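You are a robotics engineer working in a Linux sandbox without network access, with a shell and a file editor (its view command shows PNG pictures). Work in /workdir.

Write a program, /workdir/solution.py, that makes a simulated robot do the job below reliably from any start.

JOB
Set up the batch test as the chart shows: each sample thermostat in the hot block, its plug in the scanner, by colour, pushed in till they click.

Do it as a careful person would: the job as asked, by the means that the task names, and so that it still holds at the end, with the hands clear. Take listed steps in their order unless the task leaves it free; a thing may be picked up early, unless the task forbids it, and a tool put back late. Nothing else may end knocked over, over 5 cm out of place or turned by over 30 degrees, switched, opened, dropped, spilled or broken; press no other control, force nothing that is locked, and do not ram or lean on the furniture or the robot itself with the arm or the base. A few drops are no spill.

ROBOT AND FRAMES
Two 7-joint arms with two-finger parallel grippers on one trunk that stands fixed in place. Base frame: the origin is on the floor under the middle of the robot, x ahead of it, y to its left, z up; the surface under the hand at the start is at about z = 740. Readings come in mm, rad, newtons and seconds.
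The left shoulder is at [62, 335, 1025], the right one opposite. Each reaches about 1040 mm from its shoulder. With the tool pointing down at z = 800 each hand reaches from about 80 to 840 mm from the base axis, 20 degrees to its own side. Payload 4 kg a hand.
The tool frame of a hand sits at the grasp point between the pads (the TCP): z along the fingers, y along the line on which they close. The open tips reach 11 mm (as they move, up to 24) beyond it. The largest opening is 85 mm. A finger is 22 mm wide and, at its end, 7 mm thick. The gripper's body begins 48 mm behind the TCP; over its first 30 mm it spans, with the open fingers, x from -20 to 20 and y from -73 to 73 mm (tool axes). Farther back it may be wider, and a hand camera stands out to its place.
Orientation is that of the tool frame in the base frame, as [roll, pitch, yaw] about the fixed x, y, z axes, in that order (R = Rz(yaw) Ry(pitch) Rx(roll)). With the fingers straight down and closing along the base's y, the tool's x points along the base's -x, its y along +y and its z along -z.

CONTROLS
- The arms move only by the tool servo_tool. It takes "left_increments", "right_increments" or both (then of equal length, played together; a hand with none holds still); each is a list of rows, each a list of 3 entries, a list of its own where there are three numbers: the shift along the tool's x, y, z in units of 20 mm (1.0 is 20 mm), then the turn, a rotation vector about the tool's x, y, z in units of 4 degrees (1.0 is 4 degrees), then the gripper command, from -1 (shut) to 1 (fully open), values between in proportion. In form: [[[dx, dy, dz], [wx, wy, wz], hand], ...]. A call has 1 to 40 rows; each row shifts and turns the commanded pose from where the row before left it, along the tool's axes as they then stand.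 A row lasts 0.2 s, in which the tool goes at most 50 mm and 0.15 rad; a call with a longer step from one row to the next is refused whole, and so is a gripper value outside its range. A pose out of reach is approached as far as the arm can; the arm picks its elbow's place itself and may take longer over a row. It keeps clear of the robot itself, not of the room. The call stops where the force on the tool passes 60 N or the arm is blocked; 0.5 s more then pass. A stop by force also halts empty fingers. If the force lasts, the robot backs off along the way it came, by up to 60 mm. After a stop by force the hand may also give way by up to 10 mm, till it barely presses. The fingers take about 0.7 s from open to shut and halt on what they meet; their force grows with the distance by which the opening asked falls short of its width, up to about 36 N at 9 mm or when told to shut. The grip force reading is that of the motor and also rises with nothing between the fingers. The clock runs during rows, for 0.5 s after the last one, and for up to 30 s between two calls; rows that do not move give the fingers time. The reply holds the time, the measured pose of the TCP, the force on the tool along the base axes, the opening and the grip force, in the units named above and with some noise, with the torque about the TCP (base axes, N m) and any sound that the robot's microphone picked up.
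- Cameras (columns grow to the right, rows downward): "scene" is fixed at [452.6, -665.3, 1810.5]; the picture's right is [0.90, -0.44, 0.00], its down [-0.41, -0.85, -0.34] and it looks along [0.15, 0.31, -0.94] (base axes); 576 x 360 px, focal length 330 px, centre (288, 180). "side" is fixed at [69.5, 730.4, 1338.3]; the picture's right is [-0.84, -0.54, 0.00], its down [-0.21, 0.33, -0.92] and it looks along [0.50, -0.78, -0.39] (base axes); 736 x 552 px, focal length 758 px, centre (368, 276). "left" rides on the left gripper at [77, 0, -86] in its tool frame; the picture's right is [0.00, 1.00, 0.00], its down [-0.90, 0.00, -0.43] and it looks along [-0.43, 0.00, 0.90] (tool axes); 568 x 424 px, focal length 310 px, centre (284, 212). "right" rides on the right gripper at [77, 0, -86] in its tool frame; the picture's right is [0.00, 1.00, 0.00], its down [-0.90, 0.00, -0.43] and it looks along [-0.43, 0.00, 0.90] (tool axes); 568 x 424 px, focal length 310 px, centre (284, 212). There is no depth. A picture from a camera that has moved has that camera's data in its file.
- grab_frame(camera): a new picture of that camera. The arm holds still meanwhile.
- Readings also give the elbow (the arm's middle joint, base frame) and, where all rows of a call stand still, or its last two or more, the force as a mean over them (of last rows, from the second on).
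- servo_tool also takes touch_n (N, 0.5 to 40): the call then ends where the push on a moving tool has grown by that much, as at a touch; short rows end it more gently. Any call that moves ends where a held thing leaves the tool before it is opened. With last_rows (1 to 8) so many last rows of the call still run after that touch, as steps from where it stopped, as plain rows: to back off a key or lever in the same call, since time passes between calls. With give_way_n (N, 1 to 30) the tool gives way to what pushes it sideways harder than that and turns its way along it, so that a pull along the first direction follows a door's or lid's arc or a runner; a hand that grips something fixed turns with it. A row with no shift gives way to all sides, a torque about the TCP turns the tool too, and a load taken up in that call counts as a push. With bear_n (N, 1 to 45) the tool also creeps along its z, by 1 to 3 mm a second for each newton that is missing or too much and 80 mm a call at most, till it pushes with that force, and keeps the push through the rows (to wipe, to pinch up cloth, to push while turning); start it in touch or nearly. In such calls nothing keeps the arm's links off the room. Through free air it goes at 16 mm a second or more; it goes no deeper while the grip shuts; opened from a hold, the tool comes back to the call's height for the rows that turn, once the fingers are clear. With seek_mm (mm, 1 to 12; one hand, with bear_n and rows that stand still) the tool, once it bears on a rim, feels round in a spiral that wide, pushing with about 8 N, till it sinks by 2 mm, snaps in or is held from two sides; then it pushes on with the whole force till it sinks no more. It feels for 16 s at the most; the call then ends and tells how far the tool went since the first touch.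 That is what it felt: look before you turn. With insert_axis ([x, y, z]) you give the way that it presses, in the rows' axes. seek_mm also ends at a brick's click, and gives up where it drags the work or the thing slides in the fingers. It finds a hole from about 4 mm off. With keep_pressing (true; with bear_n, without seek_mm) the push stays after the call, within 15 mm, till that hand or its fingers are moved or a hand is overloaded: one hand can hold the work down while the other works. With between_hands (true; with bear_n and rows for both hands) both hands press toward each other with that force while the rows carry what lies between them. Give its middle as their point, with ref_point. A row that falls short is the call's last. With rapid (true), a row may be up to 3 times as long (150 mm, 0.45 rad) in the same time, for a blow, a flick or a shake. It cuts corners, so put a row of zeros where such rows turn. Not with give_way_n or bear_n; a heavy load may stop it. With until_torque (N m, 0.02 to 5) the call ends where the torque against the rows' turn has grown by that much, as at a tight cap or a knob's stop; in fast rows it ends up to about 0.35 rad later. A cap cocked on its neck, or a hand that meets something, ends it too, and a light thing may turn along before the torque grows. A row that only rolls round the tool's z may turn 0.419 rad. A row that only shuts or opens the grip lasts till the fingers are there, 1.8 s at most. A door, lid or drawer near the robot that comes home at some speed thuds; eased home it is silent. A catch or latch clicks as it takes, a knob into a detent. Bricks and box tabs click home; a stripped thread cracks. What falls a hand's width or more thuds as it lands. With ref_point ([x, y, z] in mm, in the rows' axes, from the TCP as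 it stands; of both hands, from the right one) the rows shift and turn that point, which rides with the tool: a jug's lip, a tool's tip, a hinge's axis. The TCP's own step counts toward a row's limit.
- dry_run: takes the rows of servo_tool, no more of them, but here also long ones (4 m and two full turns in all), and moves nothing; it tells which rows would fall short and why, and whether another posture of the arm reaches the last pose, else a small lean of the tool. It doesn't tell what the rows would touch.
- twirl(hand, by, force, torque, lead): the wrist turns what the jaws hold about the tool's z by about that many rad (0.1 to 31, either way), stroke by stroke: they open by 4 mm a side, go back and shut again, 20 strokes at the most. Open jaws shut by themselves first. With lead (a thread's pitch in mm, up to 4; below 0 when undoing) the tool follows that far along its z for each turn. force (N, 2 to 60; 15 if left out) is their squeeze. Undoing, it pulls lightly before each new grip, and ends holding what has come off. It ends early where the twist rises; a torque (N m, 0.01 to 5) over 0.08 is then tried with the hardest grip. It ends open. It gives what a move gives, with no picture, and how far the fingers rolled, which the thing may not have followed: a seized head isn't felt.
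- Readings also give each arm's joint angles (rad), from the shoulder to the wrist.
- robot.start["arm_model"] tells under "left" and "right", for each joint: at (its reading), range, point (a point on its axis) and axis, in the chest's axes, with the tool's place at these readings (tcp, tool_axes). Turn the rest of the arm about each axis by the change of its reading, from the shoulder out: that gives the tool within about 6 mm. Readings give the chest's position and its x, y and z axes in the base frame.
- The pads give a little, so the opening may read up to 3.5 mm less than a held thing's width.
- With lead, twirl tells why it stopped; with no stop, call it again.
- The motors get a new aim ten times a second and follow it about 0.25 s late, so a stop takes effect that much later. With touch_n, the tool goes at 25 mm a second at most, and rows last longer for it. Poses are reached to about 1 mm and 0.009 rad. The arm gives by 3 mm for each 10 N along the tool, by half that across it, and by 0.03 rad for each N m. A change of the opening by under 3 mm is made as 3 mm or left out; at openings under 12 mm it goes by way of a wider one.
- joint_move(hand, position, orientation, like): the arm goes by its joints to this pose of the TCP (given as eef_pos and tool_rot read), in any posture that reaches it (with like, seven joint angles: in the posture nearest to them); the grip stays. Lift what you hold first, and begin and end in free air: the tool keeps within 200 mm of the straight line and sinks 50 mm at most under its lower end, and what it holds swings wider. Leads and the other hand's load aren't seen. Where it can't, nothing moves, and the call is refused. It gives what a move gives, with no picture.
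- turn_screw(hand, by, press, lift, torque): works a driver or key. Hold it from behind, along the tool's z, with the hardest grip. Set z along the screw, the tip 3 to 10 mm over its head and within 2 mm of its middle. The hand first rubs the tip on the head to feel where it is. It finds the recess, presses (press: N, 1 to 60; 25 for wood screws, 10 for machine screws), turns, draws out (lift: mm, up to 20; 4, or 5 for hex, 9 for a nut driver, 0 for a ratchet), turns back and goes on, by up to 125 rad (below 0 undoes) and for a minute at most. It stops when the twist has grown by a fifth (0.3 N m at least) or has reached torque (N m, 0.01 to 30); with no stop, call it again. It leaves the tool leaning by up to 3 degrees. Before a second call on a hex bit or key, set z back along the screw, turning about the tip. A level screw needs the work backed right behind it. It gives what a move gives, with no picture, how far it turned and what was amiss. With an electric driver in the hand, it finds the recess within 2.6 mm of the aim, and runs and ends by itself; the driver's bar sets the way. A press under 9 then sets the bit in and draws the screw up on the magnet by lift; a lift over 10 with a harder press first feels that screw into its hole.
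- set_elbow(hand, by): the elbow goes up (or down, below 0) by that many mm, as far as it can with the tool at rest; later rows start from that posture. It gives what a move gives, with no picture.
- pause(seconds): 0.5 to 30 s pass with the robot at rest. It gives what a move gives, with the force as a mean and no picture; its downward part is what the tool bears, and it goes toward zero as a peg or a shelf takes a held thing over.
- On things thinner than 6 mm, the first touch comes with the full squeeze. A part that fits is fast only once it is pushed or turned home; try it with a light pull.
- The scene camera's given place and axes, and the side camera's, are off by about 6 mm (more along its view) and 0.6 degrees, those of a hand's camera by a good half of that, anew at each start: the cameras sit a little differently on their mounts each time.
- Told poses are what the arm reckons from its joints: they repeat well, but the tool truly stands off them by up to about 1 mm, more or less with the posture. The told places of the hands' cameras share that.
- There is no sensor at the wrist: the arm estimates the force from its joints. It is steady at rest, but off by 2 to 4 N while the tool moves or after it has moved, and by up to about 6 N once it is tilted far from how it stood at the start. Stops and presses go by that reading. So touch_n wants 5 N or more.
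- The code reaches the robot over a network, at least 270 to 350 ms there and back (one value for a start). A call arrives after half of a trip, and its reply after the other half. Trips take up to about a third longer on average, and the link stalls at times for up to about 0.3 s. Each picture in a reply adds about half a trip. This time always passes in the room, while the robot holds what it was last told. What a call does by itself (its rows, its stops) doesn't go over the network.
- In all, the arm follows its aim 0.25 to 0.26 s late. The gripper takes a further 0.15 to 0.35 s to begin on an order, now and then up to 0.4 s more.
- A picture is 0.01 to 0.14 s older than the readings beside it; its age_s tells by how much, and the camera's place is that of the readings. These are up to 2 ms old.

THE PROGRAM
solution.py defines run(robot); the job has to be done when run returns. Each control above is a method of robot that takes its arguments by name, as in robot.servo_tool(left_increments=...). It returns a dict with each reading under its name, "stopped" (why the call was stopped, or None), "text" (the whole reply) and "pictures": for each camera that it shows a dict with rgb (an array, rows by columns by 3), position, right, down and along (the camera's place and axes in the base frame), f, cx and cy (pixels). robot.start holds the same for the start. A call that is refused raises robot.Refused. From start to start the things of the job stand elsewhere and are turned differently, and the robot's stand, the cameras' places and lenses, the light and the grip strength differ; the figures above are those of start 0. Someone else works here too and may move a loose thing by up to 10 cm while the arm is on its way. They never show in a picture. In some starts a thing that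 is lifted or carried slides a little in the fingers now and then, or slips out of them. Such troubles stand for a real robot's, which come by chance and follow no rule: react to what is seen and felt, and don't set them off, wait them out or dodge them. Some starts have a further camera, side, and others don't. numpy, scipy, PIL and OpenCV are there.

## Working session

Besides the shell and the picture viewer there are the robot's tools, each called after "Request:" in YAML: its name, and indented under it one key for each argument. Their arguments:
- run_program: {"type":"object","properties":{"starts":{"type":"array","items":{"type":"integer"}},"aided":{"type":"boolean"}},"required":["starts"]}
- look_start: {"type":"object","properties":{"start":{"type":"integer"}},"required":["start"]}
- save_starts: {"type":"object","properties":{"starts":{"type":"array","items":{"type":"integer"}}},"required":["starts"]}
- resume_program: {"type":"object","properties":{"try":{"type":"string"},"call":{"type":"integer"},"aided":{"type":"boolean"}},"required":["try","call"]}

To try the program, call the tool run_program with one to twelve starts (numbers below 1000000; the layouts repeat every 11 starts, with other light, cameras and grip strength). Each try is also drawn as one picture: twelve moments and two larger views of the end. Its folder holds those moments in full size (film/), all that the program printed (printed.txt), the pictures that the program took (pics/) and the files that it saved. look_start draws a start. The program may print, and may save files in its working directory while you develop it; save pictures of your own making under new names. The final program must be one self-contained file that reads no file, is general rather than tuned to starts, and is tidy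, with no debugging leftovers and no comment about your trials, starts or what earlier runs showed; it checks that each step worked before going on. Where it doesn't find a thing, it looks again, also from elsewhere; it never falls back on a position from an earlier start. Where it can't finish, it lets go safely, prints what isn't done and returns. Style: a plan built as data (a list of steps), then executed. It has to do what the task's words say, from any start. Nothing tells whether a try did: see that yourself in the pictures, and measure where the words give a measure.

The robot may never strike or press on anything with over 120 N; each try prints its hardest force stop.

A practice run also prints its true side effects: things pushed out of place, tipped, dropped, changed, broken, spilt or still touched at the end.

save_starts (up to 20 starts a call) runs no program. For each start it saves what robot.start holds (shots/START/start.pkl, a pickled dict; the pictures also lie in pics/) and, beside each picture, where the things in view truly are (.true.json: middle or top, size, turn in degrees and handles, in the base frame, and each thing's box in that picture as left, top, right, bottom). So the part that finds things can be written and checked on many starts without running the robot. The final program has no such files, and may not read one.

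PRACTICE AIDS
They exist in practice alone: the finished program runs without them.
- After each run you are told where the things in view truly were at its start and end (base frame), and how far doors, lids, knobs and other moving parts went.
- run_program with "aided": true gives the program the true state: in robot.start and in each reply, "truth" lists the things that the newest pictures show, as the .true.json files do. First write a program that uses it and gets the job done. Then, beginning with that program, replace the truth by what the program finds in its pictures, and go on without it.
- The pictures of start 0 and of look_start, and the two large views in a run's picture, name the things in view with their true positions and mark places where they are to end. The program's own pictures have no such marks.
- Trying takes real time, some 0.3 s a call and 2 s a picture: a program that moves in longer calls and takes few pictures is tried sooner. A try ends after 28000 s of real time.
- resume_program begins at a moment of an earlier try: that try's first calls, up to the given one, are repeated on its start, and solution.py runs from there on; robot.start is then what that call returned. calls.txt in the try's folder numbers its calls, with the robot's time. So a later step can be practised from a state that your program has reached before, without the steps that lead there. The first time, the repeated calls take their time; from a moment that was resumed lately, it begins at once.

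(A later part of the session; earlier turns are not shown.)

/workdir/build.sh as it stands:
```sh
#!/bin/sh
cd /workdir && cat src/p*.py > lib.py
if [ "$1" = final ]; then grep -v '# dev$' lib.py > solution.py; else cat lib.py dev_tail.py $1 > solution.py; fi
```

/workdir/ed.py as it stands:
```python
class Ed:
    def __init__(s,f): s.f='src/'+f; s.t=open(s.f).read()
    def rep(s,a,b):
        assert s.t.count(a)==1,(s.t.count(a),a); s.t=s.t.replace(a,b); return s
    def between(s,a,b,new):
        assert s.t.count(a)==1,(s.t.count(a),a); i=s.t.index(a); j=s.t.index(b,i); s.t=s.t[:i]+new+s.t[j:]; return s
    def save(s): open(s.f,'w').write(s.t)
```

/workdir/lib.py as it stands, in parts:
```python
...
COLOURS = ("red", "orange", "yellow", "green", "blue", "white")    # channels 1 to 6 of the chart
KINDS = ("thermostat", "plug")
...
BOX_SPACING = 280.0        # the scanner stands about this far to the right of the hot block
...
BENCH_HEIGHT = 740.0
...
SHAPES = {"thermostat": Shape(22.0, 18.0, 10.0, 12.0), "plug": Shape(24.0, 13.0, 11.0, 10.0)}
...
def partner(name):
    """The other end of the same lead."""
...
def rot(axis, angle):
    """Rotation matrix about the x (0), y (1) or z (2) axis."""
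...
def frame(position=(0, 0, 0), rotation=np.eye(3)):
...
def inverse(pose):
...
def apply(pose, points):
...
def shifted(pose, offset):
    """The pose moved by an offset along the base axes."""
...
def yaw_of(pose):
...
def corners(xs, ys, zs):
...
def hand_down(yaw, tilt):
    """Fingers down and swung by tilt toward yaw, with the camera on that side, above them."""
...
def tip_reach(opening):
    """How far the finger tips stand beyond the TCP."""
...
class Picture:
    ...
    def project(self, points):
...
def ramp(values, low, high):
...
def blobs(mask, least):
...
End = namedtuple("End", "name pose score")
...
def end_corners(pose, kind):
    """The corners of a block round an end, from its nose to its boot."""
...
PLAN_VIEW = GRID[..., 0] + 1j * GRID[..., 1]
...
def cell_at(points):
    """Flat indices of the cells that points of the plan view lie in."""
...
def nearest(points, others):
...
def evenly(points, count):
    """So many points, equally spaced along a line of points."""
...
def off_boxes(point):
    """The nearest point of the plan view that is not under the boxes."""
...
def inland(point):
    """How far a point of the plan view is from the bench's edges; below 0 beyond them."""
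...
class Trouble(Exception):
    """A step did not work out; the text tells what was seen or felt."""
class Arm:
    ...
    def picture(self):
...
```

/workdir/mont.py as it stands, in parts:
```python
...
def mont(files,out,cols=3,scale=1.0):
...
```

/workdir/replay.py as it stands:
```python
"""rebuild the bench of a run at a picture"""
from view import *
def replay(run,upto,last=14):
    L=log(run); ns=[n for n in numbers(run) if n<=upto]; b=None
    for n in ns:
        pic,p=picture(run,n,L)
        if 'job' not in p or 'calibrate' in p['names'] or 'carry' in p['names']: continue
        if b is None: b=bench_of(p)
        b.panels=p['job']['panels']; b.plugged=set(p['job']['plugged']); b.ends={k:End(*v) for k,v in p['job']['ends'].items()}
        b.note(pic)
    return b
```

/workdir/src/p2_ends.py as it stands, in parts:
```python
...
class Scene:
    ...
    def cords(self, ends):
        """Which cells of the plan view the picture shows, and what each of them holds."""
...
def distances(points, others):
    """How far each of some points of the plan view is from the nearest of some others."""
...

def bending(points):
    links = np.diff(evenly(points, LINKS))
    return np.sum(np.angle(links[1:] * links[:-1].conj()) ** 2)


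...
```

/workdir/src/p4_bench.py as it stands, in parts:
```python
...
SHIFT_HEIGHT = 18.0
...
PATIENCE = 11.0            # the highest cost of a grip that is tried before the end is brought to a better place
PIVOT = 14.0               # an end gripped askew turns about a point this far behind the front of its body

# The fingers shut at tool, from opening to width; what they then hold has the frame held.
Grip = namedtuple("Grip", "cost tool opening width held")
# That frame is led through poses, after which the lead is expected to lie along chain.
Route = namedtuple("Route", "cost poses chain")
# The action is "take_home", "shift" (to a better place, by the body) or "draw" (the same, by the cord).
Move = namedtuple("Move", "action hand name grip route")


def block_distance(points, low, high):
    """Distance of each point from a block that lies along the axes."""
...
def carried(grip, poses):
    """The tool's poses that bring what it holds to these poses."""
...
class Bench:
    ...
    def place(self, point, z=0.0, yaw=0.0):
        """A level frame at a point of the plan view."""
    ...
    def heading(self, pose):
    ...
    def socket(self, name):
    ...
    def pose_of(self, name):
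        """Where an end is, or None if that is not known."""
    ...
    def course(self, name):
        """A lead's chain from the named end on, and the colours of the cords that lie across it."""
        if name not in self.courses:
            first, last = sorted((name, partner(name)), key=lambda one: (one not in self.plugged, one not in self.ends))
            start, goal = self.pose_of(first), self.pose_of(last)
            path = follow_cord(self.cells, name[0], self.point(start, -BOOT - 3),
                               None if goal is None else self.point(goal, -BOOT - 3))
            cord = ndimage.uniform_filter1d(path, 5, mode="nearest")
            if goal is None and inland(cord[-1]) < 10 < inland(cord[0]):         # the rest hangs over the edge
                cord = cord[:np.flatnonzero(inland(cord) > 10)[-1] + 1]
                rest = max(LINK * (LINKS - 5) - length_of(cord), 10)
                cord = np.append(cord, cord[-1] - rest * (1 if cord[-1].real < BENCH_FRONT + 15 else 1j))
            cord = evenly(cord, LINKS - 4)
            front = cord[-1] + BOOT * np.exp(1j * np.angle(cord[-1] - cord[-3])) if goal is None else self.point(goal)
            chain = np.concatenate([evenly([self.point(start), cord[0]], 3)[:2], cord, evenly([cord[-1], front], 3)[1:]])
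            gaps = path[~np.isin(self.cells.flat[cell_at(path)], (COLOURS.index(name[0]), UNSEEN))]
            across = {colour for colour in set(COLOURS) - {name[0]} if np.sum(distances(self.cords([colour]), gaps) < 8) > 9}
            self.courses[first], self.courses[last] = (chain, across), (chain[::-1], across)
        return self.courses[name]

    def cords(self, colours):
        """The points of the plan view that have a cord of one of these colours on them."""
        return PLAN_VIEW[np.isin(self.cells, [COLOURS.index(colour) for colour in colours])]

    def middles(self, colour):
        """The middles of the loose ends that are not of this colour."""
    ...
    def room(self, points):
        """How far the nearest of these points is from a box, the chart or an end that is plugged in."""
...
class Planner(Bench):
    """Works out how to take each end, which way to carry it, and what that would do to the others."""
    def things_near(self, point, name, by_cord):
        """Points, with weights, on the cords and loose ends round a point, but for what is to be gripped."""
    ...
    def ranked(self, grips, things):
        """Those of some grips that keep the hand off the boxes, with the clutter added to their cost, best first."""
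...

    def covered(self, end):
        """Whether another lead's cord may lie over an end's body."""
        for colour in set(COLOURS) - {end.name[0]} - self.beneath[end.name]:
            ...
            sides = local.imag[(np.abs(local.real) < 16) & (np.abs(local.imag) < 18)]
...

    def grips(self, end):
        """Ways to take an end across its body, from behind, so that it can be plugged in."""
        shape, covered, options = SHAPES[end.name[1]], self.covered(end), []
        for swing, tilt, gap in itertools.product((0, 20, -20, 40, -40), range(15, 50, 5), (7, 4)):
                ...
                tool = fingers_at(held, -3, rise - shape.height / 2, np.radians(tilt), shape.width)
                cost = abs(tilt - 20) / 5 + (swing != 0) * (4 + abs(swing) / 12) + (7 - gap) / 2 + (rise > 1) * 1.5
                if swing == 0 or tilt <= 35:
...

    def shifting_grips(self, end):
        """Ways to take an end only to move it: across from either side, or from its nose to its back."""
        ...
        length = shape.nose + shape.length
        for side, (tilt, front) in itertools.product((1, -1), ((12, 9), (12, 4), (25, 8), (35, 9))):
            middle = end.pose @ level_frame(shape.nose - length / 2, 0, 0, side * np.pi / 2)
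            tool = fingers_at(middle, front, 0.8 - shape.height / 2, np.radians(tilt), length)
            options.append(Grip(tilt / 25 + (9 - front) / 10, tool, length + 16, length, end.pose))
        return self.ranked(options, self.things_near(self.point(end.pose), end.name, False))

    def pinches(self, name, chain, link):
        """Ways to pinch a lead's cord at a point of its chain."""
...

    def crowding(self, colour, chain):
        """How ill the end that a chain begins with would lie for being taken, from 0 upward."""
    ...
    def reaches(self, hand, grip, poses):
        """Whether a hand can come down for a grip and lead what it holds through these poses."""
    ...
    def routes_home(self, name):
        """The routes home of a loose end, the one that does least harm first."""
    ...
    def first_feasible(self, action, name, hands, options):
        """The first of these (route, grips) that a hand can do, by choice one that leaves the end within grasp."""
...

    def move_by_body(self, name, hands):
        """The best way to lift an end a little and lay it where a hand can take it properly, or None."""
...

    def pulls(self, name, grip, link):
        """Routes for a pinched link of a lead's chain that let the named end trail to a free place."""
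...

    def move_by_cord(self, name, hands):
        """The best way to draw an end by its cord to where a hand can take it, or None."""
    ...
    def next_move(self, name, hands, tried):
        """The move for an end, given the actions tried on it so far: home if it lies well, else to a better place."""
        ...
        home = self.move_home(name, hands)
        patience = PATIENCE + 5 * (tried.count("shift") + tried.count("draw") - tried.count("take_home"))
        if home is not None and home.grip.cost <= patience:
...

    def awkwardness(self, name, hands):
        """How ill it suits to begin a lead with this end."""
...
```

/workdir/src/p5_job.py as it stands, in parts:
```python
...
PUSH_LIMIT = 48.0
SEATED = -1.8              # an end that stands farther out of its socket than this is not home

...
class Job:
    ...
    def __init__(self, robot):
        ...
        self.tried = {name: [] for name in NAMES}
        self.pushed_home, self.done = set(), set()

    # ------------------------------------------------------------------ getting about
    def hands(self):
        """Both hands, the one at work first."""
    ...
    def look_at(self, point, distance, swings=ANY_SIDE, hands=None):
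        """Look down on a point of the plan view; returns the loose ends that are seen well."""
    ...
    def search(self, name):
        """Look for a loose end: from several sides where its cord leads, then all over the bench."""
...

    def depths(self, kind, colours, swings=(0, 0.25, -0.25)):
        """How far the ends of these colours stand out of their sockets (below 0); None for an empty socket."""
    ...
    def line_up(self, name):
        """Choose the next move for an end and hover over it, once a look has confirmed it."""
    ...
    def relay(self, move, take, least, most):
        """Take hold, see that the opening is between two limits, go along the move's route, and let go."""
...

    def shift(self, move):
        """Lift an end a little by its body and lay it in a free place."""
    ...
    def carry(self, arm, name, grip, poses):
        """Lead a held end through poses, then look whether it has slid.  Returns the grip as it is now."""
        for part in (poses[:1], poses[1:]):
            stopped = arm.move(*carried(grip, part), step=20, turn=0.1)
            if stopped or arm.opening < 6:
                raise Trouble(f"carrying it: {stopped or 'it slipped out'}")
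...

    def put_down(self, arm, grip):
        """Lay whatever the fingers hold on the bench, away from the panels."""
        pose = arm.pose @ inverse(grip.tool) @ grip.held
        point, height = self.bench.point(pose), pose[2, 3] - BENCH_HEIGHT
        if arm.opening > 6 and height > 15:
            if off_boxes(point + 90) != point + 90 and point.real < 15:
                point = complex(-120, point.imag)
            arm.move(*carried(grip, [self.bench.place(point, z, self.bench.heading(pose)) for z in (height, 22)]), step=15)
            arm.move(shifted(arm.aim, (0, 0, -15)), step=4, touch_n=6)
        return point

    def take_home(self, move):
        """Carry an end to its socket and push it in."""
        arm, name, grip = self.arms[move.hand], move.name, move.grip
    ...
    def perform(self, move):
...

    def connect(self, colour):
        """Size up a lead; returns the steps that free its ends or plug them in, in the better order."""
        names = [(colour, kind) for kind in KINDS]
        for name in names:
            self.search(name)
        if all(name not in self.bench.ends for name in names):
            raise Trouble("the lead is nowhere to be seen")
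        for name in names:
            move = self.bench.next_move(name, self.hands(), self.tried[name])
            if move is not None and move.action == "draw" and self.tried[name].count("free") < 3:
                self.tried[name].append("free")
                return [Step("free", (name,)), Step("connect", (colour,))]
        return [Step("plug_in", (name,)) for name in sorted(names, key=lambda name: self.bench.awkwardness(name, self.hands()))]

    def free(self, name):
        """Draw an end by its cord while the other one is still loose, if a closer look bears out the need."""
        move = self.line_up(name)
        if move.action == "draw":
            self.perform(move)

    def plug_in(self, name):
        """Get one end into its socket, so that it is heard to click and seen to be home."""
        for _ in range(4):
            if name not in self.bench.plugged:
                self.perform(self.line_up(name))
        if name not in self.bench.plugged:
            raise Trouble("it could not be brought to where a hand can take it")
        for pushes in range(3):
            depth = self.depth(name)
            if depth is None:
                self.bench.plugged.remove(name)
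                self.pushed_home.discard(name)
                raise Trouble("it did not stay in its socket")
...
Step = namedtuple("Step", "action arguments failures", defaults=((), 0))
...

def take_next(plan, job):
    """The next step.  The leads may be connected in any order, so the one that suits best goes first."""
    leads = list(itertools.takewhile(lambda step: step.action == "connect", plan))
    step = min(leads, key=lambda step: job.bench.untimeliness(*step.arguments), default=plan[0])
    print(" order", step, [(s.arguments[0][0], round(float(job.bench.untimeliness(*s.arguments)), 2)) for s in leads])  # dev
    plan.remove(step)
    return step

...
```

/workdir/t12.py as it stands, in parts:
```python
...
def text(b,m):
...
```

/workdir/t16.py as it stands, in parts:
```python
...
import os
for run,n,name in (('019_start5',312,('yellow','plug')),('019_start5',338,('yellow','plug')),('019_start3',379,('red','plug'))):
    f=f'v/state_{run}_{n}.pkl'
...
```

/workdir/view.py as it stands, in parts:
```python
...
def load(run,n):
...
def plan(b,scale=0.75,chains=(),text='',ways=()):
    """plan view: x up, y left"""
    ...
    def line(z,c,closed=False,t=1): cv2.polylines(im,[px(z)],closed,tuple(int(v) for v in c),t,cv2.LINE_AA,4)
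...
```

View /workdir/v/a.png

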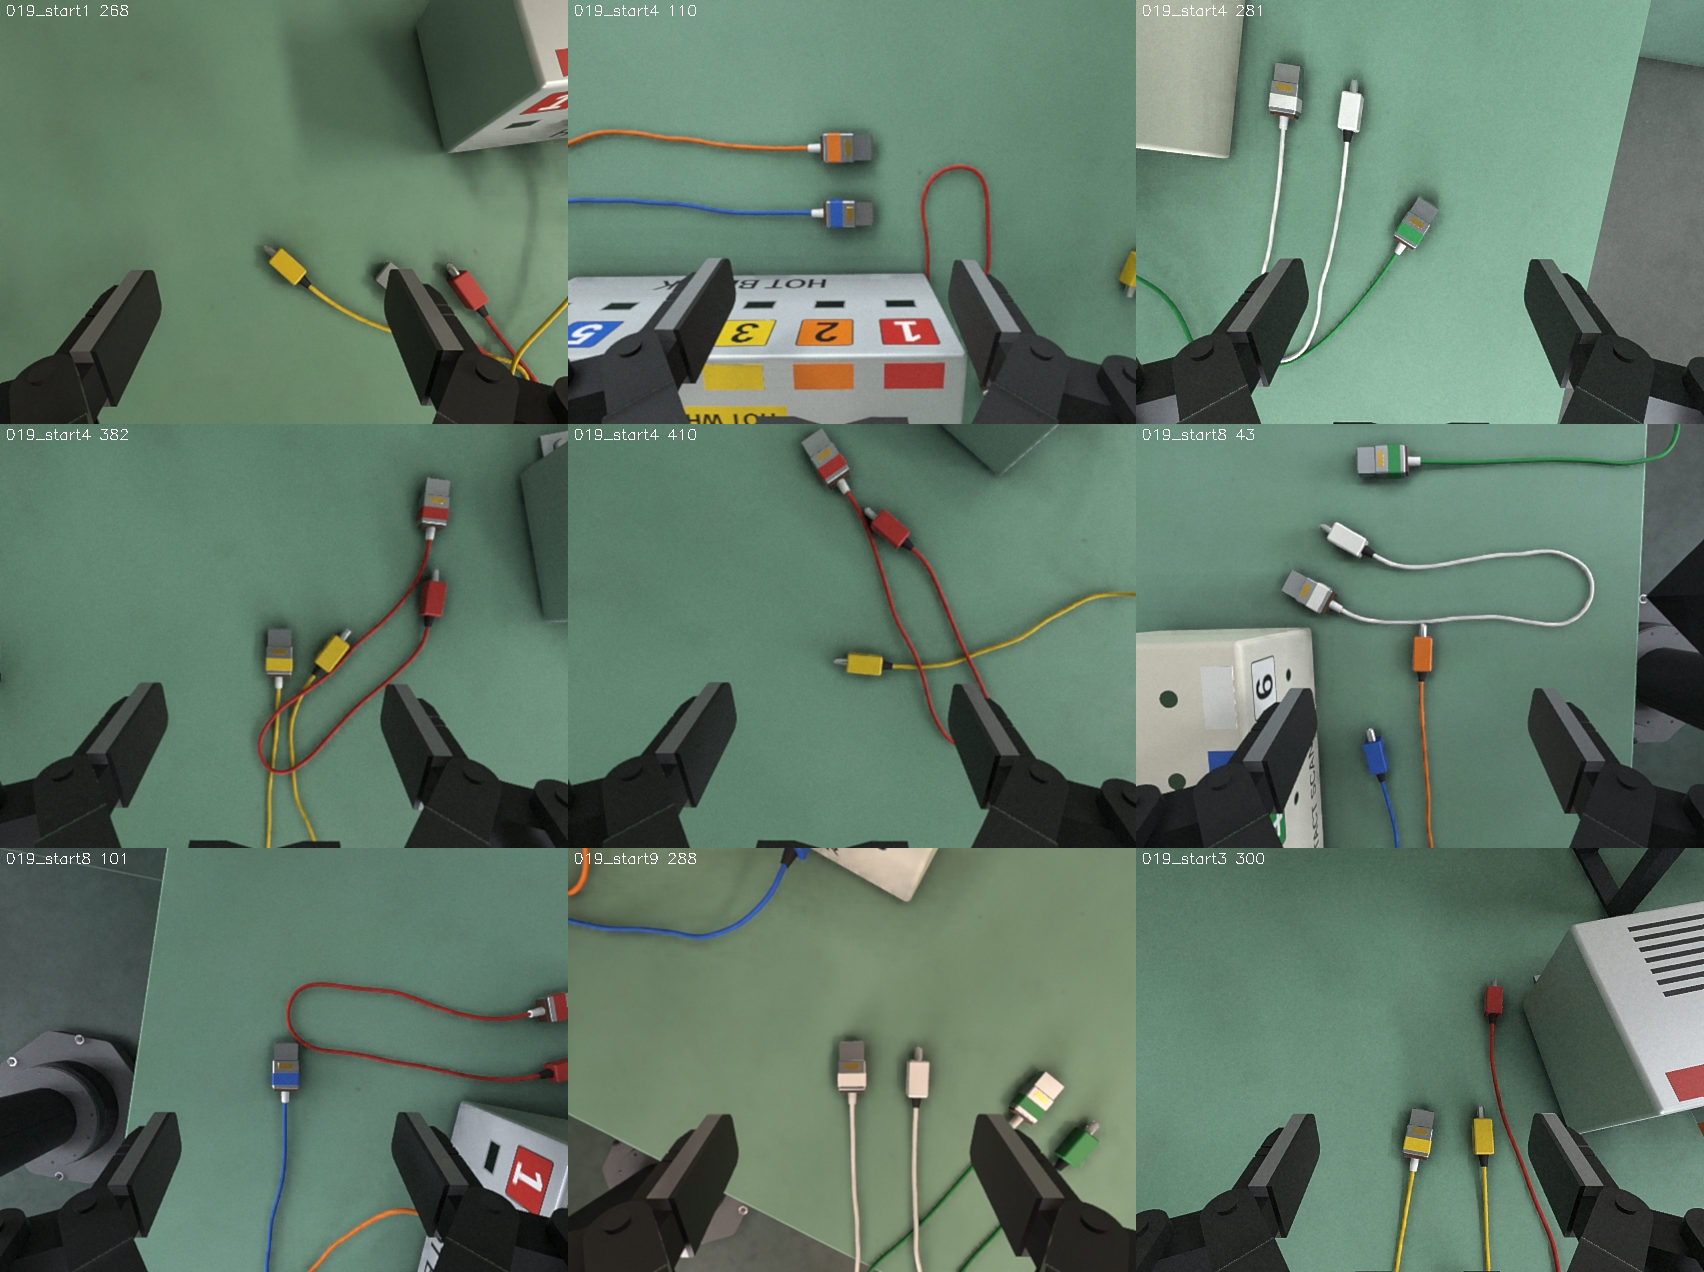

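```bash
cd /workdir && cp -r src src_v3 && python - <<'EOF'
from ed import Ed
e=Ed('p2_ends.py')
e.rep('''def bending(points):''','''def intersections(line, other):
    """Where two lines of points cross, as (index along the first one, point)."""
    along, across, offset = np.diff(line)[:, None], np.diff(other)[None], other[None, :-1] - line[:-1, None]
    area = (along.conj() * across).imag + 1e-9
    s, t = (offset.conj() * across).imag / area, (offset.conj() * along).imag / area
    return [(i, line[i] + s[i, j] * along[i, 0]) for i, j in np.argwhere((s >= 0) & (s < 1) & (t >= 0) & (t < 1))]


def bending(points):''').save()
e=Ed('p4_bench.py')
e.rep('''        """A lead's chain from the named end on, and the colours of the cords that lie across it."""''','''        """A lead's chain from the named end on, and the points where its cord is covered."""''')
e.rep('''            across = {colour for colour in set(COLOURS) - {name[0]} if np.sum(distances(self.cords([colour]), gaps) < 8) > 9}
            self.courses[first], self.courses[last] = (chain, across), (chain[::-1], across)
        return self.courses[name]
''','''            self.courses[first], self.courses[last] = (chain, gaps), (chain[::-1], gaps)
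        return self.courses[name]

    def crossings(self, name, colours):
        """Where the leads of these colours cross a lead, counted from the named end."""
        (chain, gaps), found = self.course(name), []
        for colour in {other[0] for other in [*self.ends, *self.plugged] if other[0] in colours} - {name[0]}:
            other_chain, other_gaps = self.course((colour, KINDS[0]))
            for link, point in intersections(chain, other_chain):
                hidden = np.sum(np.abs(gaps - point) < 8) - np.sum(np.abs(other_gaps - point) < 8)
                found.append(Crossing(link, point, colour, hidden > 0))
        return found
''')
e.rep('''Move = namedtuple("Move", "action hand name grip route")
''','''Move = namedtuple("Move", "action hand name grip route")
# The cord of this colour crosses a lead at a link of its chain, on top of it or beneath it.
Crossing = namedtuple("Crossing", "link point colour on_top")
''')
e.save()
EOF
./build.sh
cat > t18.py <<'EOF'
"""crossings at given pictures"""
from replay import *
out=[]
for run,n in (('019_start7',174),('019_start7',204),('019_start4',281),('019_start4',382),('019_start4',410),('019_start9',288),('019_start3',279),('019_start1',271),('019_start7',60)):
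    b=replay(run,n); pic,p=picture(run,n); im=pic.rgb[...,::-1].astype(np.uint8).copy()
    loose={k[0] for k in b.ends}
    for c in loose:
        name=next(k for k in b.ends if k[0]==c)
        for x in b.crossings(name,loose):
            g=[int(np.sum(np.abs(b.course((k,'plug'))[1]-x.point)<8)) for k in (c,x.colour)]
            q=pic.project(b.place(x.point,2)[:3,3])
            if c<x.colour:
                print(run,n,c,x.colour,np.round(x.point),g,np.round(q))
                cv2.circle(im,tuple(int(v) for v in q),12,(255,0,255),1); cv2.putText(im,'%s%d %s%d'%(c[0],g[0],x.colour[0],g[1]),tuple(int(v) for v in q+[14,4]),0,.45,(255,255,255))
    out.append(im)
mont(out,'v/a.png',3)
EOF
time python t18.py
```

```text
019_start7 174 red yellow (-187+178j) [3, 0] [283. 317.]
019_start7 174 red yellow (-182+132j) [0, 3] [345. 320.]
019_start7 204 red yellow (-161+110j) [0, 3] [306. 313.]
019_start4 281 red yellow (-16+309j) [0, 4] [-969.   15.]
019_start4 281 red yellow (-27+331j) [0, 4] [-998.   27.]
019_start4 281 red yellow (-69+343j) [1, 8] [-1004.    88.]
019_start4 281 red yellow (-70+333j) [0, 8] [-988.   92.]
019_start4 281 green white (-135-449j) [9, 0] [139. 360.]
019_start4 281 green white (-136-455j) [9, 4] [147. 362.]
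019_start4 281 green white (-129-441j) [9, 0] [129. 350.]
019_start4 281 green white (-132-444j) [8, 0] [132. 354.]
019_start4 382 red yellow (-21+314j) [0, 5] [300. 271.]
019_start4 382 red yellow (-32+334j) [0, 3] [276. 291.]
019_start4 382 red yellow (-70+343j) [0, 4] [273. 345.]
019_start4 382 red yellow (-70+330j) [0, 4] [291. 342.]
019_start4 410 red yellow (-44+263j) [5, 2] [353. 243.]
019_start4 410 red yellow (-49+259j) [9, 2] [362. 243.]
019_start9 288 green white (-250-543j) [5, 0] [342. 467.]
019_start9 288 green white (-265-517j) [0, 1] [301. 468.]
019_start9 288 green white (-256-502j) [0, 1] [290. 449.]
019_start9 288 green white (-189-513j) [6, 0] [349. 379.]
019_start3 279 red yellow (-54+208j) [0, 3] [284. 407.]
019_start1 271 red yellow (-114+144j) [0, 0] [362. 440.]
019_start1 271 red yellow (-110+160j) [0, 0] [346. 416.]
019_start1 271 green white (-2-505j) [0, 0] [1664. 1264.]
019_start7 60 red yellow (-151+136j) [8, 0] [396. 402.]
019_start7 60 red yellow (-186+178j) [5, 0] [354. 434.]
real	0m51.197s
user	0m50.625s
sys	0m2.461s
```

View /workdir/v/a.png

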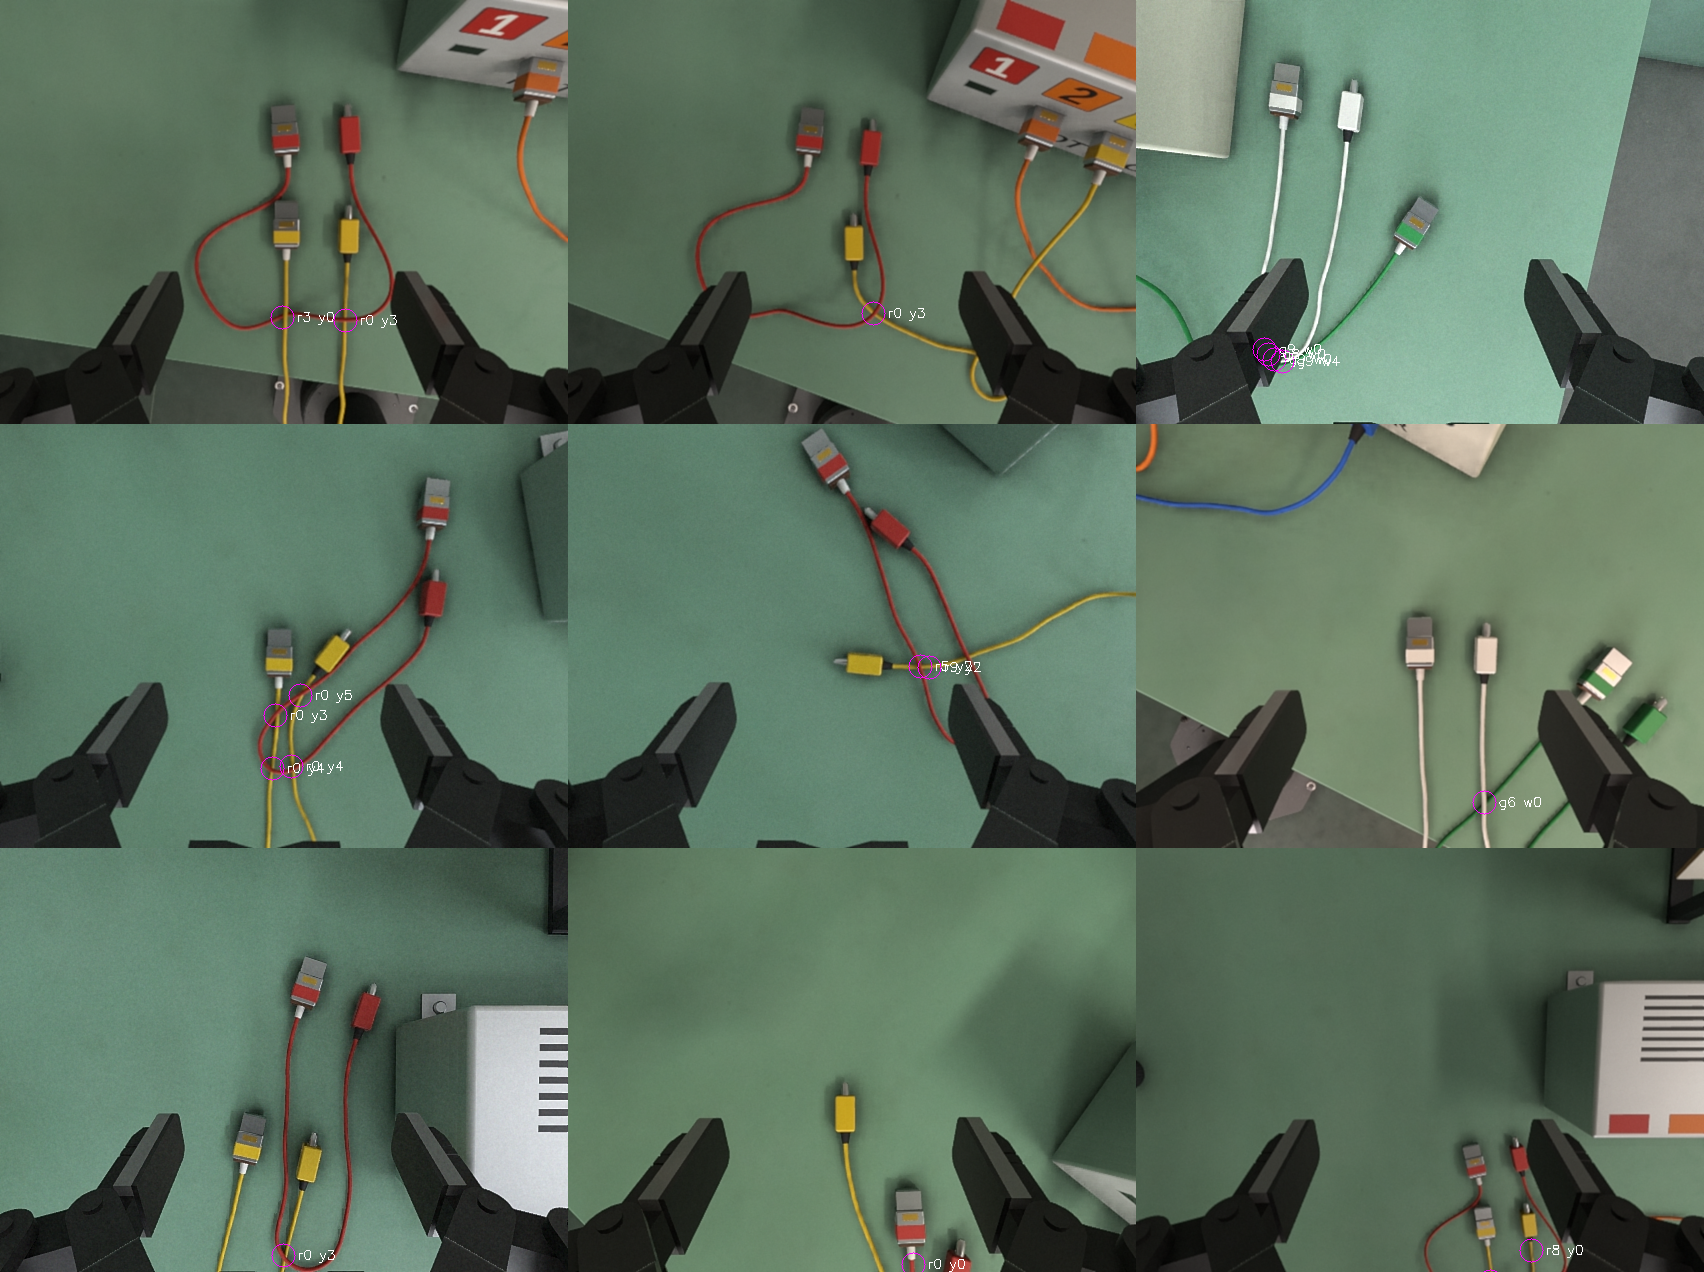

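```bash
cd /workdir && cp src_v3/*.py src/ && python - <<'EOF'
from ed import Ed
e=Ed('p4_bench.py')
e.rep('''        """A lead's chain from the named end on, and the colours of the cords that lie across it."""''','''        """A lead's chain from the named end on."""''')
e.between('''            gaps = path[~np.isin''','''    def cords(self, colours):''','''            self.courses[first], self.courses[last] = chain, chain[::-1]
        return self.courses[name]

    def crossings(self, name, colours):
        """Where cords of these colours meet a lead.  Of two that cross, the lower one is seen cut in two."""
        line, found = evenly(self.course(name), 140), []
        for colour in set(colours) - {name[0]}:
            gaps = distances(line, self.cords([colour]))
            for k in np.flatnonzero((gaps < 4) & (gaps == ndimage.minimum_filter1d(gaps, 7))):
                cells = self.cells[np.abs(PLAN_VIEW - line[k]) < 0] if False else self.cells_round(line[k])
                own, other = (blobs(cells == COLOURS.index(one), 4) for one in (name[0], colour))
                if np.sum(cells == COLOURS.index(colour)) > 12:
                    found.append(Crossing(k / len(line), line[k], colour, len(own) > len(other) > 0))
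        return found

    def cells_round(self, point):
        row, column = np.unravel_index(cell_at(point), PLAN_VIEW.shape)
        return self.cells[max(row - 8, 0):row + 9, max(column - 8, 0):column + 9]

''')
e.rep('''cells = self.cells[np.abs(PLAN_VIEW - line[k]) < 0] if False else self.cells_round(line[k])''','''cells = self.cells_round(line[k])''')
e.rep('''Move = namedtuple("Move", "action hand name grip route")
''','''Move = namedtuple("Move", "action hand name grip route")
# A cord of this colour meets a lead after a share of its length, and lies on top of it or not.
Crossing = namedtuple("Crossing", "share point colour on_top")
''')
e.save()
EOF
grep -n "course(" src/*.py; cat ed.py; ./build.sh
cat > t18.py <<'EOF'
"""crossings at given pictures"""
from replay import *
out=[]
for run,n in (('019_start7',174),('019_start7',204),('019_start4',281),('019_start4',382),('019_start4',410),('019_start9',288),('019_start3',279),('019_start1',271),('019_start7',60)):
    b=replay(run,n); pic,p=picture(run,n); im=pic.rgb[...,::-1].astype(np.uint8).copy()
    loose={k[0] for k in b.ends}
    for c in loose:
        name=next(k for k in b.ends if k[0]==c)
        print(run,n,name,[(x.colour[0],round(x.share,2),complex(np.round(x.point)),'UNDER' if x.on_top else '') for x in b.crossings(name,loose)])
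EOF
time python t18.py | grep -v "\[\]"
```

```text
src/p4_bench.py:118:    def course(self, name):
src/p4_bench.py:138:        line, found = evenly(self.course(name), 140), []
src/p4_bench.py:284:        colour, start, chain = name[0], self.ends[name].pose, self.course(name)[0]
src/p4_bench.py:354:        end, chain = self.ends[name], self.course(name)[0]
src/p4_bench.py:373:        colour, (chain, across), anchored = name[0], self.course(name), partner(name) in self.plugged
src/p4_bench.py:393:        chain, cord, options = self.course(name)[0], self.cords([name[0]]), []
src/p4_bench.py:421:        chain, across = self.course(names[0])
src/p5_job.py:145:                chain = bench.course(name)[0]
src/p5_job.py:148:                if name not in bench.ends and inland(chain[0]) < -20 and inland(bench.course(name)[0][0]) < -20:
class Ed:
    def __init__(s,f): s.f='src/'+f; s.t=open(s.f).read()
    def rep(s,a,b):
        assert s.t.count(a)==1,(s.t.count(a),a); s.t=s.t.replace(a,b); return s
    def between(s,a,b,new):
        assert s.t.count(a)==1,(s.t.count(a),a); i=s.t.index(a); j=s.t.index(b,i); s.t=s.t[:i]+new+s.t[j:]; return s
    def save(s): open(s.f,'w').write(s.t)
019_start7 174 ('yellow', 'thermostat') [('r', np.float64(0.19), (-188+178j), ''), ('r', np.float64(0.8), (-181+132j), 'UNDER'), ('w', np.float64(0.32), (-237+169j), '')]
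019_start7 174 ('red', 'thermostat') [('y', np.float64(0.51), (-187+176j), 'UNDER'), ('y', np.float64(0.61), (-182+132j), '')]
019_start7 204 ('yellow', 'plug') [('r', np.float64(0.21), (-161+108j), 'UNDER')]
019_start7 204 ('red', 'plug') [('y', np.float64(0.31), (-162+110j), '')]
019_start4 281 ('yellow', 'thermostat') [('r', np.float64(0.11), (-27+331j), 'UNDER'), ('r', np.float64(0.21), (-70+344j), ''), ('r', np.float64(0.74), (-70+334j), 'UNDER'), ('r', np.float64(0.89), (-17+311j), 'UNDER')]
019_start4 281 ('red', 'thermostat') [('y', np.float64(0.39), (-15+306j), ''), ('y', np.float64(0.46), (-32+336j), ''), ('y', np.float64(0.55), (-65+346j), ''), ('y', np.float64(0.59), (-70+330j), '')]
019_start4 281 ('white', 'plug') [('g', np.float64(0.46), (-130-464j), 'UNDER')]
019_start4 281 ('green', 'thermostat') [('w', np.float64(0.36), (-132-463j), ''), ('w', np.float64(0.4), (-135-448j), ''), ('w', np.float64(0.44), (-123-437j), '')]
019_start4 382 ('yellow', 'thermostat') [('r', np.float64(0.11), (-30+334j), 'UNDER'), ('r', np.float64(0.21), (-71+344j), 'UNDER'), ('r', np.float64(0.75), (-72+329j), 'UNDER'), ('r', np.float64(0.89), (-18+312j), 'UNDER')]
019_start4 382 ('red', 'plug') [('y', np.float64(0.39), (-70+328j), ''), ('y', np.float64(0.44), (-66+346j), ''), ('y', np.float64(0.54), (-32+333j), ''), ('y', np.float64(0.56), (-26+323j), ''), ('y', np.float64(0.62), (-14+301j), '')]
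019_start4 410 ('yellow', 'plug') [('r', np.float64(0.14), (-44+263j), 'UNDER'), ('r', np.float64(0.22), (-66+238j), 'UNDER')]
019_start4 410 ('red', 'thermostat') [('y', np.float64(0.4), (-46+264j), ''), ('y', np.float64(0.66), (-51+254j), ''), ('y', np.float64(0.69), (-60+243j), '')]
019_start9 288 ('white', 'thermostat') [('g', np.float64(0.41), (-255-499j), 'UNDER'), ('g', np.float64(0.46), (-266-517j), 'UNDER'), ('g', np.float64(0.72), (-185-511j), '')]
019_start9 288 ('green', 'plug') [('w', np.float64(0.41), (-248-544j), 'UNDER'), ('w', np.float64(0.46), (-263-530j), ''), ('w', np.float64(0.54), (-257-503j), ''), ('w', np.float64(0.7), (-188-514j), 'UNDER')]
019_start3 279 ('yellow', 'thermostat') [('r', np.float64(0.79), (-56+208j), 'UNDER')]
019_start3 279 ('red', 'thermostat') [('y', np.float64(0.46), (-51+209j), '')]
019_start1 271 ('yellow', 'plug') [('r', np.float64(0.49), (-129+121j), '')]
019_start1 271 ('green', 'plug') [('w', np.float64(0.89), (-15-540j), ''), ('w', np.float64(0.98), (-1-504j), '')]
019_start7 60 ('red', 'plug') [('y', np.float64(0.28), (-148+139j), ''), ('y', np.float64(0.31), (-160+138j), ''), ('y', np.float64(0.45), (-185+178j), 'UNDER')]
real	1m18.595s
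user	1m16.786s
sys	0m3.328s
```

```bash
cd /workdir && python - <<'EOF'
from ed import Ed
e=Ed('p4_bench.py')
e.between('''    def crossings(self, name, colours):''','''    def cords(self, colours):''','''    def crossings(self, name, colours):
        """Where cords of these colours meet a lead.  Of two that cross, the lower one is seen cut in two."""
        line, found = evenly(self.course(name), 140), []
        for colour in set(colours) - {name[0]}:
            gaps = distances(line, self.cords([colour]))
            for k in np.flatnonzero((gaps < 4) & (gaps == ndimage.minimum_filter1d(gaps, 7)) & (inland(line) > 5)):
                row, column = np.unravel_index(cell_at(line[k]), PLAN_VIEW.shape)
                cells = self.cells[row - 8:row + 9, column - 8:column + 9]
                own, other = (cells == COLOURS.index(one) for one in (name[0], colour))
                if other.sum() > 12:
                    found.append(Crossing(k / len(line), colour, len(blobs(own, 4)) > len(blobs(other, 4))))
        return found

    def loose(self, but):
        """The colours of the leads that have a loose end, but for one."""
        return {name[0] for name in self.ends} - {but}

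''')
e.rep('"share point colour on_top"','"share colour on_top"')
e.rep('''# The action is "take_home", "shift" (to a better place, by the body) or "draw" (the same, by the cord).''',
      '''# The action is "take_home", or one of DETOURS.''')
e.rep('''
# The fingers shut at tool''','''DETOURS = ("shift", "slide", "draw")       # ways to a better place: held by the body, pressed from above, pulled by the cord

# The fingers shut at tool''')
e.between('''    def covered(self, end):''','''    def grips(self, end):''','''    def covering(self, end):
        """The colours of the other cords that may lie over an end's body."""
        found = set()
        for colour in set(COLOURS) - {end.name[0]} - self.beneath[end.name]:
            local = (self.cords([colour]) - self.point(end.pose, -13)) * np.exp(-1j * self.heading(end.pose))
            sides = local.imag[(np.abs(local.real) < 16) & (np.abs(local.imag) < 18)]
            if min(np.sum(sides > 6), np.sum(sides < -6)) > 3:
                found.add(colour)
        return found

    def pinning(self, name):
        """The colours of the loose leads that lie on what would be lifted with an end."""
        share = 1.0 if partner(name) in self.plugged else 0.6
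        line, loose = evenly(self.course(name), 140)[:int(140 * share)], self.loose(name[0])
        found = {crossing.colour for crossing in self.crossings(name, loose) if crossing.on_top and crossing.share < share}
        found |= {other[0] for other, end in self.ends.items()
                  if nearest(self.point(end.pose, -10), line) < 9 and name[0] not in self.covering(end)}
        return (found | self.covering(self.ends[name]) if name in self.ends else found) & loose

''')
e.rep("shape, covered, options = SHAPES[end.name[1]], self.covered(end), []","shape, covered, options = SHAPES[end.name[1]], bool(self.covering(end)), []")
e.rep("(swing != 0) * (4 + abs(swing) / 12)","(swing != 0) * (3 + swing ** 2 / 160)")
e.rep("((12, 9), (12, 4), (25, 8), (35, 9))):","((12, 9), (12, 4), (25, 8), (35, 9), (0, 17))):")
e.rep("Grip(tilt / 25 + (9 - front) / 10,","Grip(tilt / 25 + abs(9 - front) / 10,")
e.rep('''    def pinches(self, name, chain, link):''','''    def sliding_grips(self, end):
        """Ways to press the shut fingers on top of an end, which needs little room and allows any lean."""
        tips, options = corners((-11, 11), (-7.5, 7.5), (tip_reach(0),)), []
        top = apply(end.pose, (-10, 0, SHAPES[end.name[1]].height / 2 - 2.5))
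        for (tilt, aside), yaw, spin in itertools.product(((0, 0), (0, 9), (15, 0), (30, 0), (45, 0)), range(0, 360, 45), (0, 90, -90)):
            lean = self.place(0j, 0, np.radians(yaw))
            rotation = hand_down(yaw_of(lean), np.radians(tilt)) @ rot(2, np.radians(spin))
            lowest = tips[tips @ rotation[2] < (tips @ rotation[2]).min() + 0.5].mean(0)
            tool = frame(top + aside * lean[:3, 0] - rotation @ lowest, rotation)
            options.append(Grip(tilt / 15 + aside / 12 + abs(spin) / 200 + abs(self.heading(tool)) / 4, tool, 0, 0, end.pose))
        return self.ranked(options, self.things_near(self.point(end.pose), end.name, False))

    def pinches(self, name, chain, link):''')
e.rep("self.ends[name].pose, self.course(name)[0]","self.ends[name].pose, self.course(name)")
e.between('''    def move_by_body(self, name, hands):''','''    def pulls(self, name, grip, link):''','''    def move_by_body(self, action, name, hands):
        """The best way to shift or slide an end to where a hand can take it properly, or None."""
        end, chain, lifted = self.ends[name], self.course(name), action == "shift"
        grips = self.shifting_grips(end) if lifted else self.sliding_grips(end)
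        grips = [grip for grip in grips if grip.cost < 12 and any(self.reaches(hand, grip, []) for hand in hands)][:12]
        if not grips or self.covering(end):
            return None
        start, z, routes = self.point(end.pose, -PIVOT), SHAPES[name[1]].height / 2 + 2.5 * lifted, []
        for distance, direction, turn in itertools.product((30, 55, 80, 110), range(0, 360, 30), (0, 35, -35) if lifted else (0,)):
            goal = start + distance * np.exp(1j * np.radians(direction))
            down = self.place(goal, z, self.heading(end.pose) + np.radians(turn)) @ frame((PIVOT, 0, 0))
            if inland(goal) > 30 and self.room(end_corners(down, name[1])) > 20:
                route = self.route(name, [shifted(pose, (0, 0, SHIFT_HEIGHT * lifted)) for pose in (end.pose, down)] + [down])
                after = route.chain
                slack = max(abs(chain[2] - chain[8]) - abs(after[2] - chain[8]), 0)          # it would lie in a loop
                kink = abs(np.angle((after[0] - after[2]) / (after[2] - after[6])))
                cost = distance / 100 + slack / 40 + kink / 2 + 1.5 * self.crowding(name[0], after)
                if not lifted:
                    cost += 3 * ramp(nearest(evenly([start, goal], 9)[1:], self.cords(set(COLOURS) - {name[0]})), 16, 6)
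                routes.append(route._replace(cost=route.cost + cost))
        return self.first_feasible(action, name, hands, [(route, grips) for route in sorted(routes, key=lambda route: route.cost)])

''')
e.rep('''        colour, (chain, across), anchored = name[0], self.course(name), partner(name) in self.plugged
''','''        colour, chain, anchored = name[0], self.course(name), partner(name) in self.plugged
        across = {crossing.colour for crossing in self.crossings(name, COLOURS) if crossing.on_top}
''')
e.rep("chain, cord, options = self.course(name)[0],","chain, cord, options = self.course(name),")
e.between('''        patience = PATIENCE + 5''','''    def awkwardness''','''        patience = PATIENCE + 5 * (sum(map(tried.count, DETOURS)) - tried.count("take_home"))
        if home is not None and home.grip.cost <= patience:
            return home
        detours = (self.move_by_cord(name, hands) if action == "draw" else self.move_by_body(action, name, hands)
                   for action in sorted(DETOURS, key=lambda action: tried.count(action) // 2))
        return next(filter(None, detours), home)

    def untimeliness(self, colour):
        """How ill it suits to take up a lead while the other loose ones lie where they do."""
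        names = [name for name in self.ends if name[0] == colour]
        if not names:
            return 20.0
        chain, pins = self.course(names[0]), set().union(*map(self.pinning, names))
        sockets = np.array([self.point(self.socket((colour, kind))) for kind in KINDS])
        overhung = sum(ramp(nearest(middle, np.subtract.outer(sockets, (20, 45, 70))), 75, 25) for middle in self.middles(colour))
        in_front = np.mean((chain.real < 0) & (np.abs(chain.imag + BOX_SPACING / 2) < BOX_SPACING))
        return 3 * len(pins) + overhung - 8 * in_front + min(self.routes_home(name)[0].cost for name in names)

''')
e.save()
e=Ed('p5_job.py')
e.rep("chain = bench.course(name)[0]\n","chain = bench.course(name)\n")
e.rep("inland(bench.course(name)[0][0])","inland(bench.course(name)[0])")
e.rep('''        self.pushed_home, self.done = set(), set()
''','''        self.begun, self.pushed_home, self.done = set(), set(), set()
        self.next_lead, self.waits = None, dict.fromkeys(COLOURS, 0)
''')
e.rep('''    def depths(self, kind''','''    def examine(self, name):
        """Look closely wherever a lead comes near another loose one."""
        line = evenly(self.bench.course(name), 60)
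        near = line[(distances(line, self.bench.cords(self.bench.loose(name[0]))) < 22) & (inland(line) > 5)]
        while len(near):
            spot = near[np.abs(near - near[0]) < 70].mean()
            self.look_at(spot - 15, 200)
            near = near[np.abs(near - spot) > 70]

    def depths(self, kind''')
e.rep('''    def shift(self, move):''','''    def slide(self, move):
        """Press the shut fingers lightly on an end and take it along the bench to a free place."""
        self.relay(move, self.shut_on, -np.inf, 7)

    def shift(self, move):''')
e.between('''        for part in (poses[:1], poses[1:]):''','''            if stopped or arm.opening < 6:''','''        pull = min(SNAG_FORCE + 5 * (self.tried[name].count("take_home") - 1), 30)
        for part in (poses[:1], poses[1:]):
            stopped = arm.move(*carried(grip, part), step=20, turn=0.1, touch_n=pull)
''')
e.rep('''SEATED = -1.8 ''','''SNAG_FORCE = 13.0          # a cord that holds a carried end back by this much has caught on something
SEATED = -1.8 ''')
e.between('''    def put_down(self, arm, grip):''','''    def take_home''','''    def put_down(self, arm, grip):
        """Lay whatever the fingers hold on the bench, away from the panels and back toward where it came from."""
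        pose = arm.pose @ inverse(grip.tool) @ grip.held
        point, height = self.bench.point(pose), pose[2, 3] - BENCH_HEIGHT
        if arm.opening > 6 and height > 15:
            if point.real < 15:
                point += 1j * np.clip((self.bench.point(grip.held) - point).imag, -50, 50)
                point = complex(-120, point.imag) if off_boxes(point + 90) != point + 90 else point
            arm.move(*carried(grip, [self.bench.place(point, height, self.bench.heading(pose))]), step=15, touch_n=SNAG_FORCE)
            arm.move(shifted(arm.aim, (0, 0, 7 - height)), step=5, touch_n=7)
        return self.bench.point(arm.pose)

''')
e.between('''    def connect(self, colour):''','''    def plug_in(self, name):''','''    def connect(self, colour):
        """Size up a lead; returns the steps for the end that is to go next, and for the rest of the lead."""
        bench, again, self.next_lead = self.bench, [Step("connect", (colour,))], colour
        names = [(colour, kind) for kind in KINDS if (colour, kind) not in self.begun]
        for name in names:
            self.search(name)
        if all(bench.pose_of((colour, kind)) is None for kind in KINDS):
            raise Trouble("the lead is nowhere to be seen")
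        self.examine(names[0])
        pins = {name: bench.pinning(name) for name in names}
        unpinned = [name for name in names if not pins[name]]
        print(" pins", pins, self.waits[colour])  # dev
        if any(pins.values()) and self.waits[colour] < (1 if unpinned else 2):         # the lead on top goes first
            self.waits[colour] += 1
            self.next_lead = min(set().union(*pins.values()))
            return again
        for name in names if len(names) > 1 else ():
            move = bench.next_move(name, self.hands(), self.tried[name])
            if move is not None and move.action in ("slide", "draw") and self.tried[name].count("free") < 4:
                self.tried[name].append("free")
                return [Step("free", (name,))] + again
        name = min(unpinned or names, key=lambda name: bench.awkwardness(name, self.hands()))
        self.begun.add(name)
        return [Step("plug_in", (name,))] + again * (len(names) > 1)

    def free(self, name):
        """Bring an end within grasp while the other one is still loose, if a closer look bears out the need."""
        move = self.line_up(name)
        if move.action in DETOURS:
            self.perform(move)

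''')
e.between('''def take_next(plan, job):''','''    plan.remove(step)''','''def take_next(plan, job):
    """The next step.  The leads may be connected in any order, so the one that suits best goes first."""
    leads = list(itertools.takewhile(lambda step: step.action == "connect", plan))
    leads = [step for step in leads if step.arguments == (job.next_lead,)] or leads
    step = min(leads, key=lambda step: job.bench.untimeliness(*step.arguments)) if len(leads) > 1 else (leads or plan)[0]
    print(" order", step, [(s.arguments[0][0], round(float(job.bench.untimeliness(*s.arguments)), 2)) for s in leads if len(leads) > 1])  # dev
''')
e.save()
EOF
./build.sh
cat > t16.py <<'EOF'
from replay import *
from t12 import text
import time
for run,n,name in (('019_start5',312,('yellow','plug')),('019_start5',338,('yellow','plug')),('019_start3',379,('red','plug'))):
    f=f'v/state_{run}_{n}.pkl'
    panels,ends,cells,plugged,beneath=pickle.load(open(f,'rb')); b=Planner(panels['thermostat']); b.panels=panels; b.ends={k:End(*v) for k,v in ends.items()}; b.cells=cells; b.plugged=plugged; b.beneath=beneath
    e=b.ends[name]; print(run,n,np.round(b.point(e.pose)),np.degrees(b.heading(e.pose)).round())
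    t=time.time(); m=b.next_move(name,['right','left'],[]); print(m and (text(b,m),np.round([b.point(p) for p in m.route.poses])),time.time()-t)
EOF
python t16.py
```

```text
019_start5 312 (112+194j) 25.0
('[SLIDE yp:R15sw20(1,0.6)]', array([112.+194.j, 112.+224.j, 112.+224.j])) 0.738506555557251
019_start5 338 (29+152j) 33.0
('[SLIDE yp:R0sw57(1,1.2)]', array([29.+152.j, 29.+232.j, 29.+232.j])) 0.663313627243042
019_start3 379 (126+149j) -20.0
None 2.3717567920684814
```

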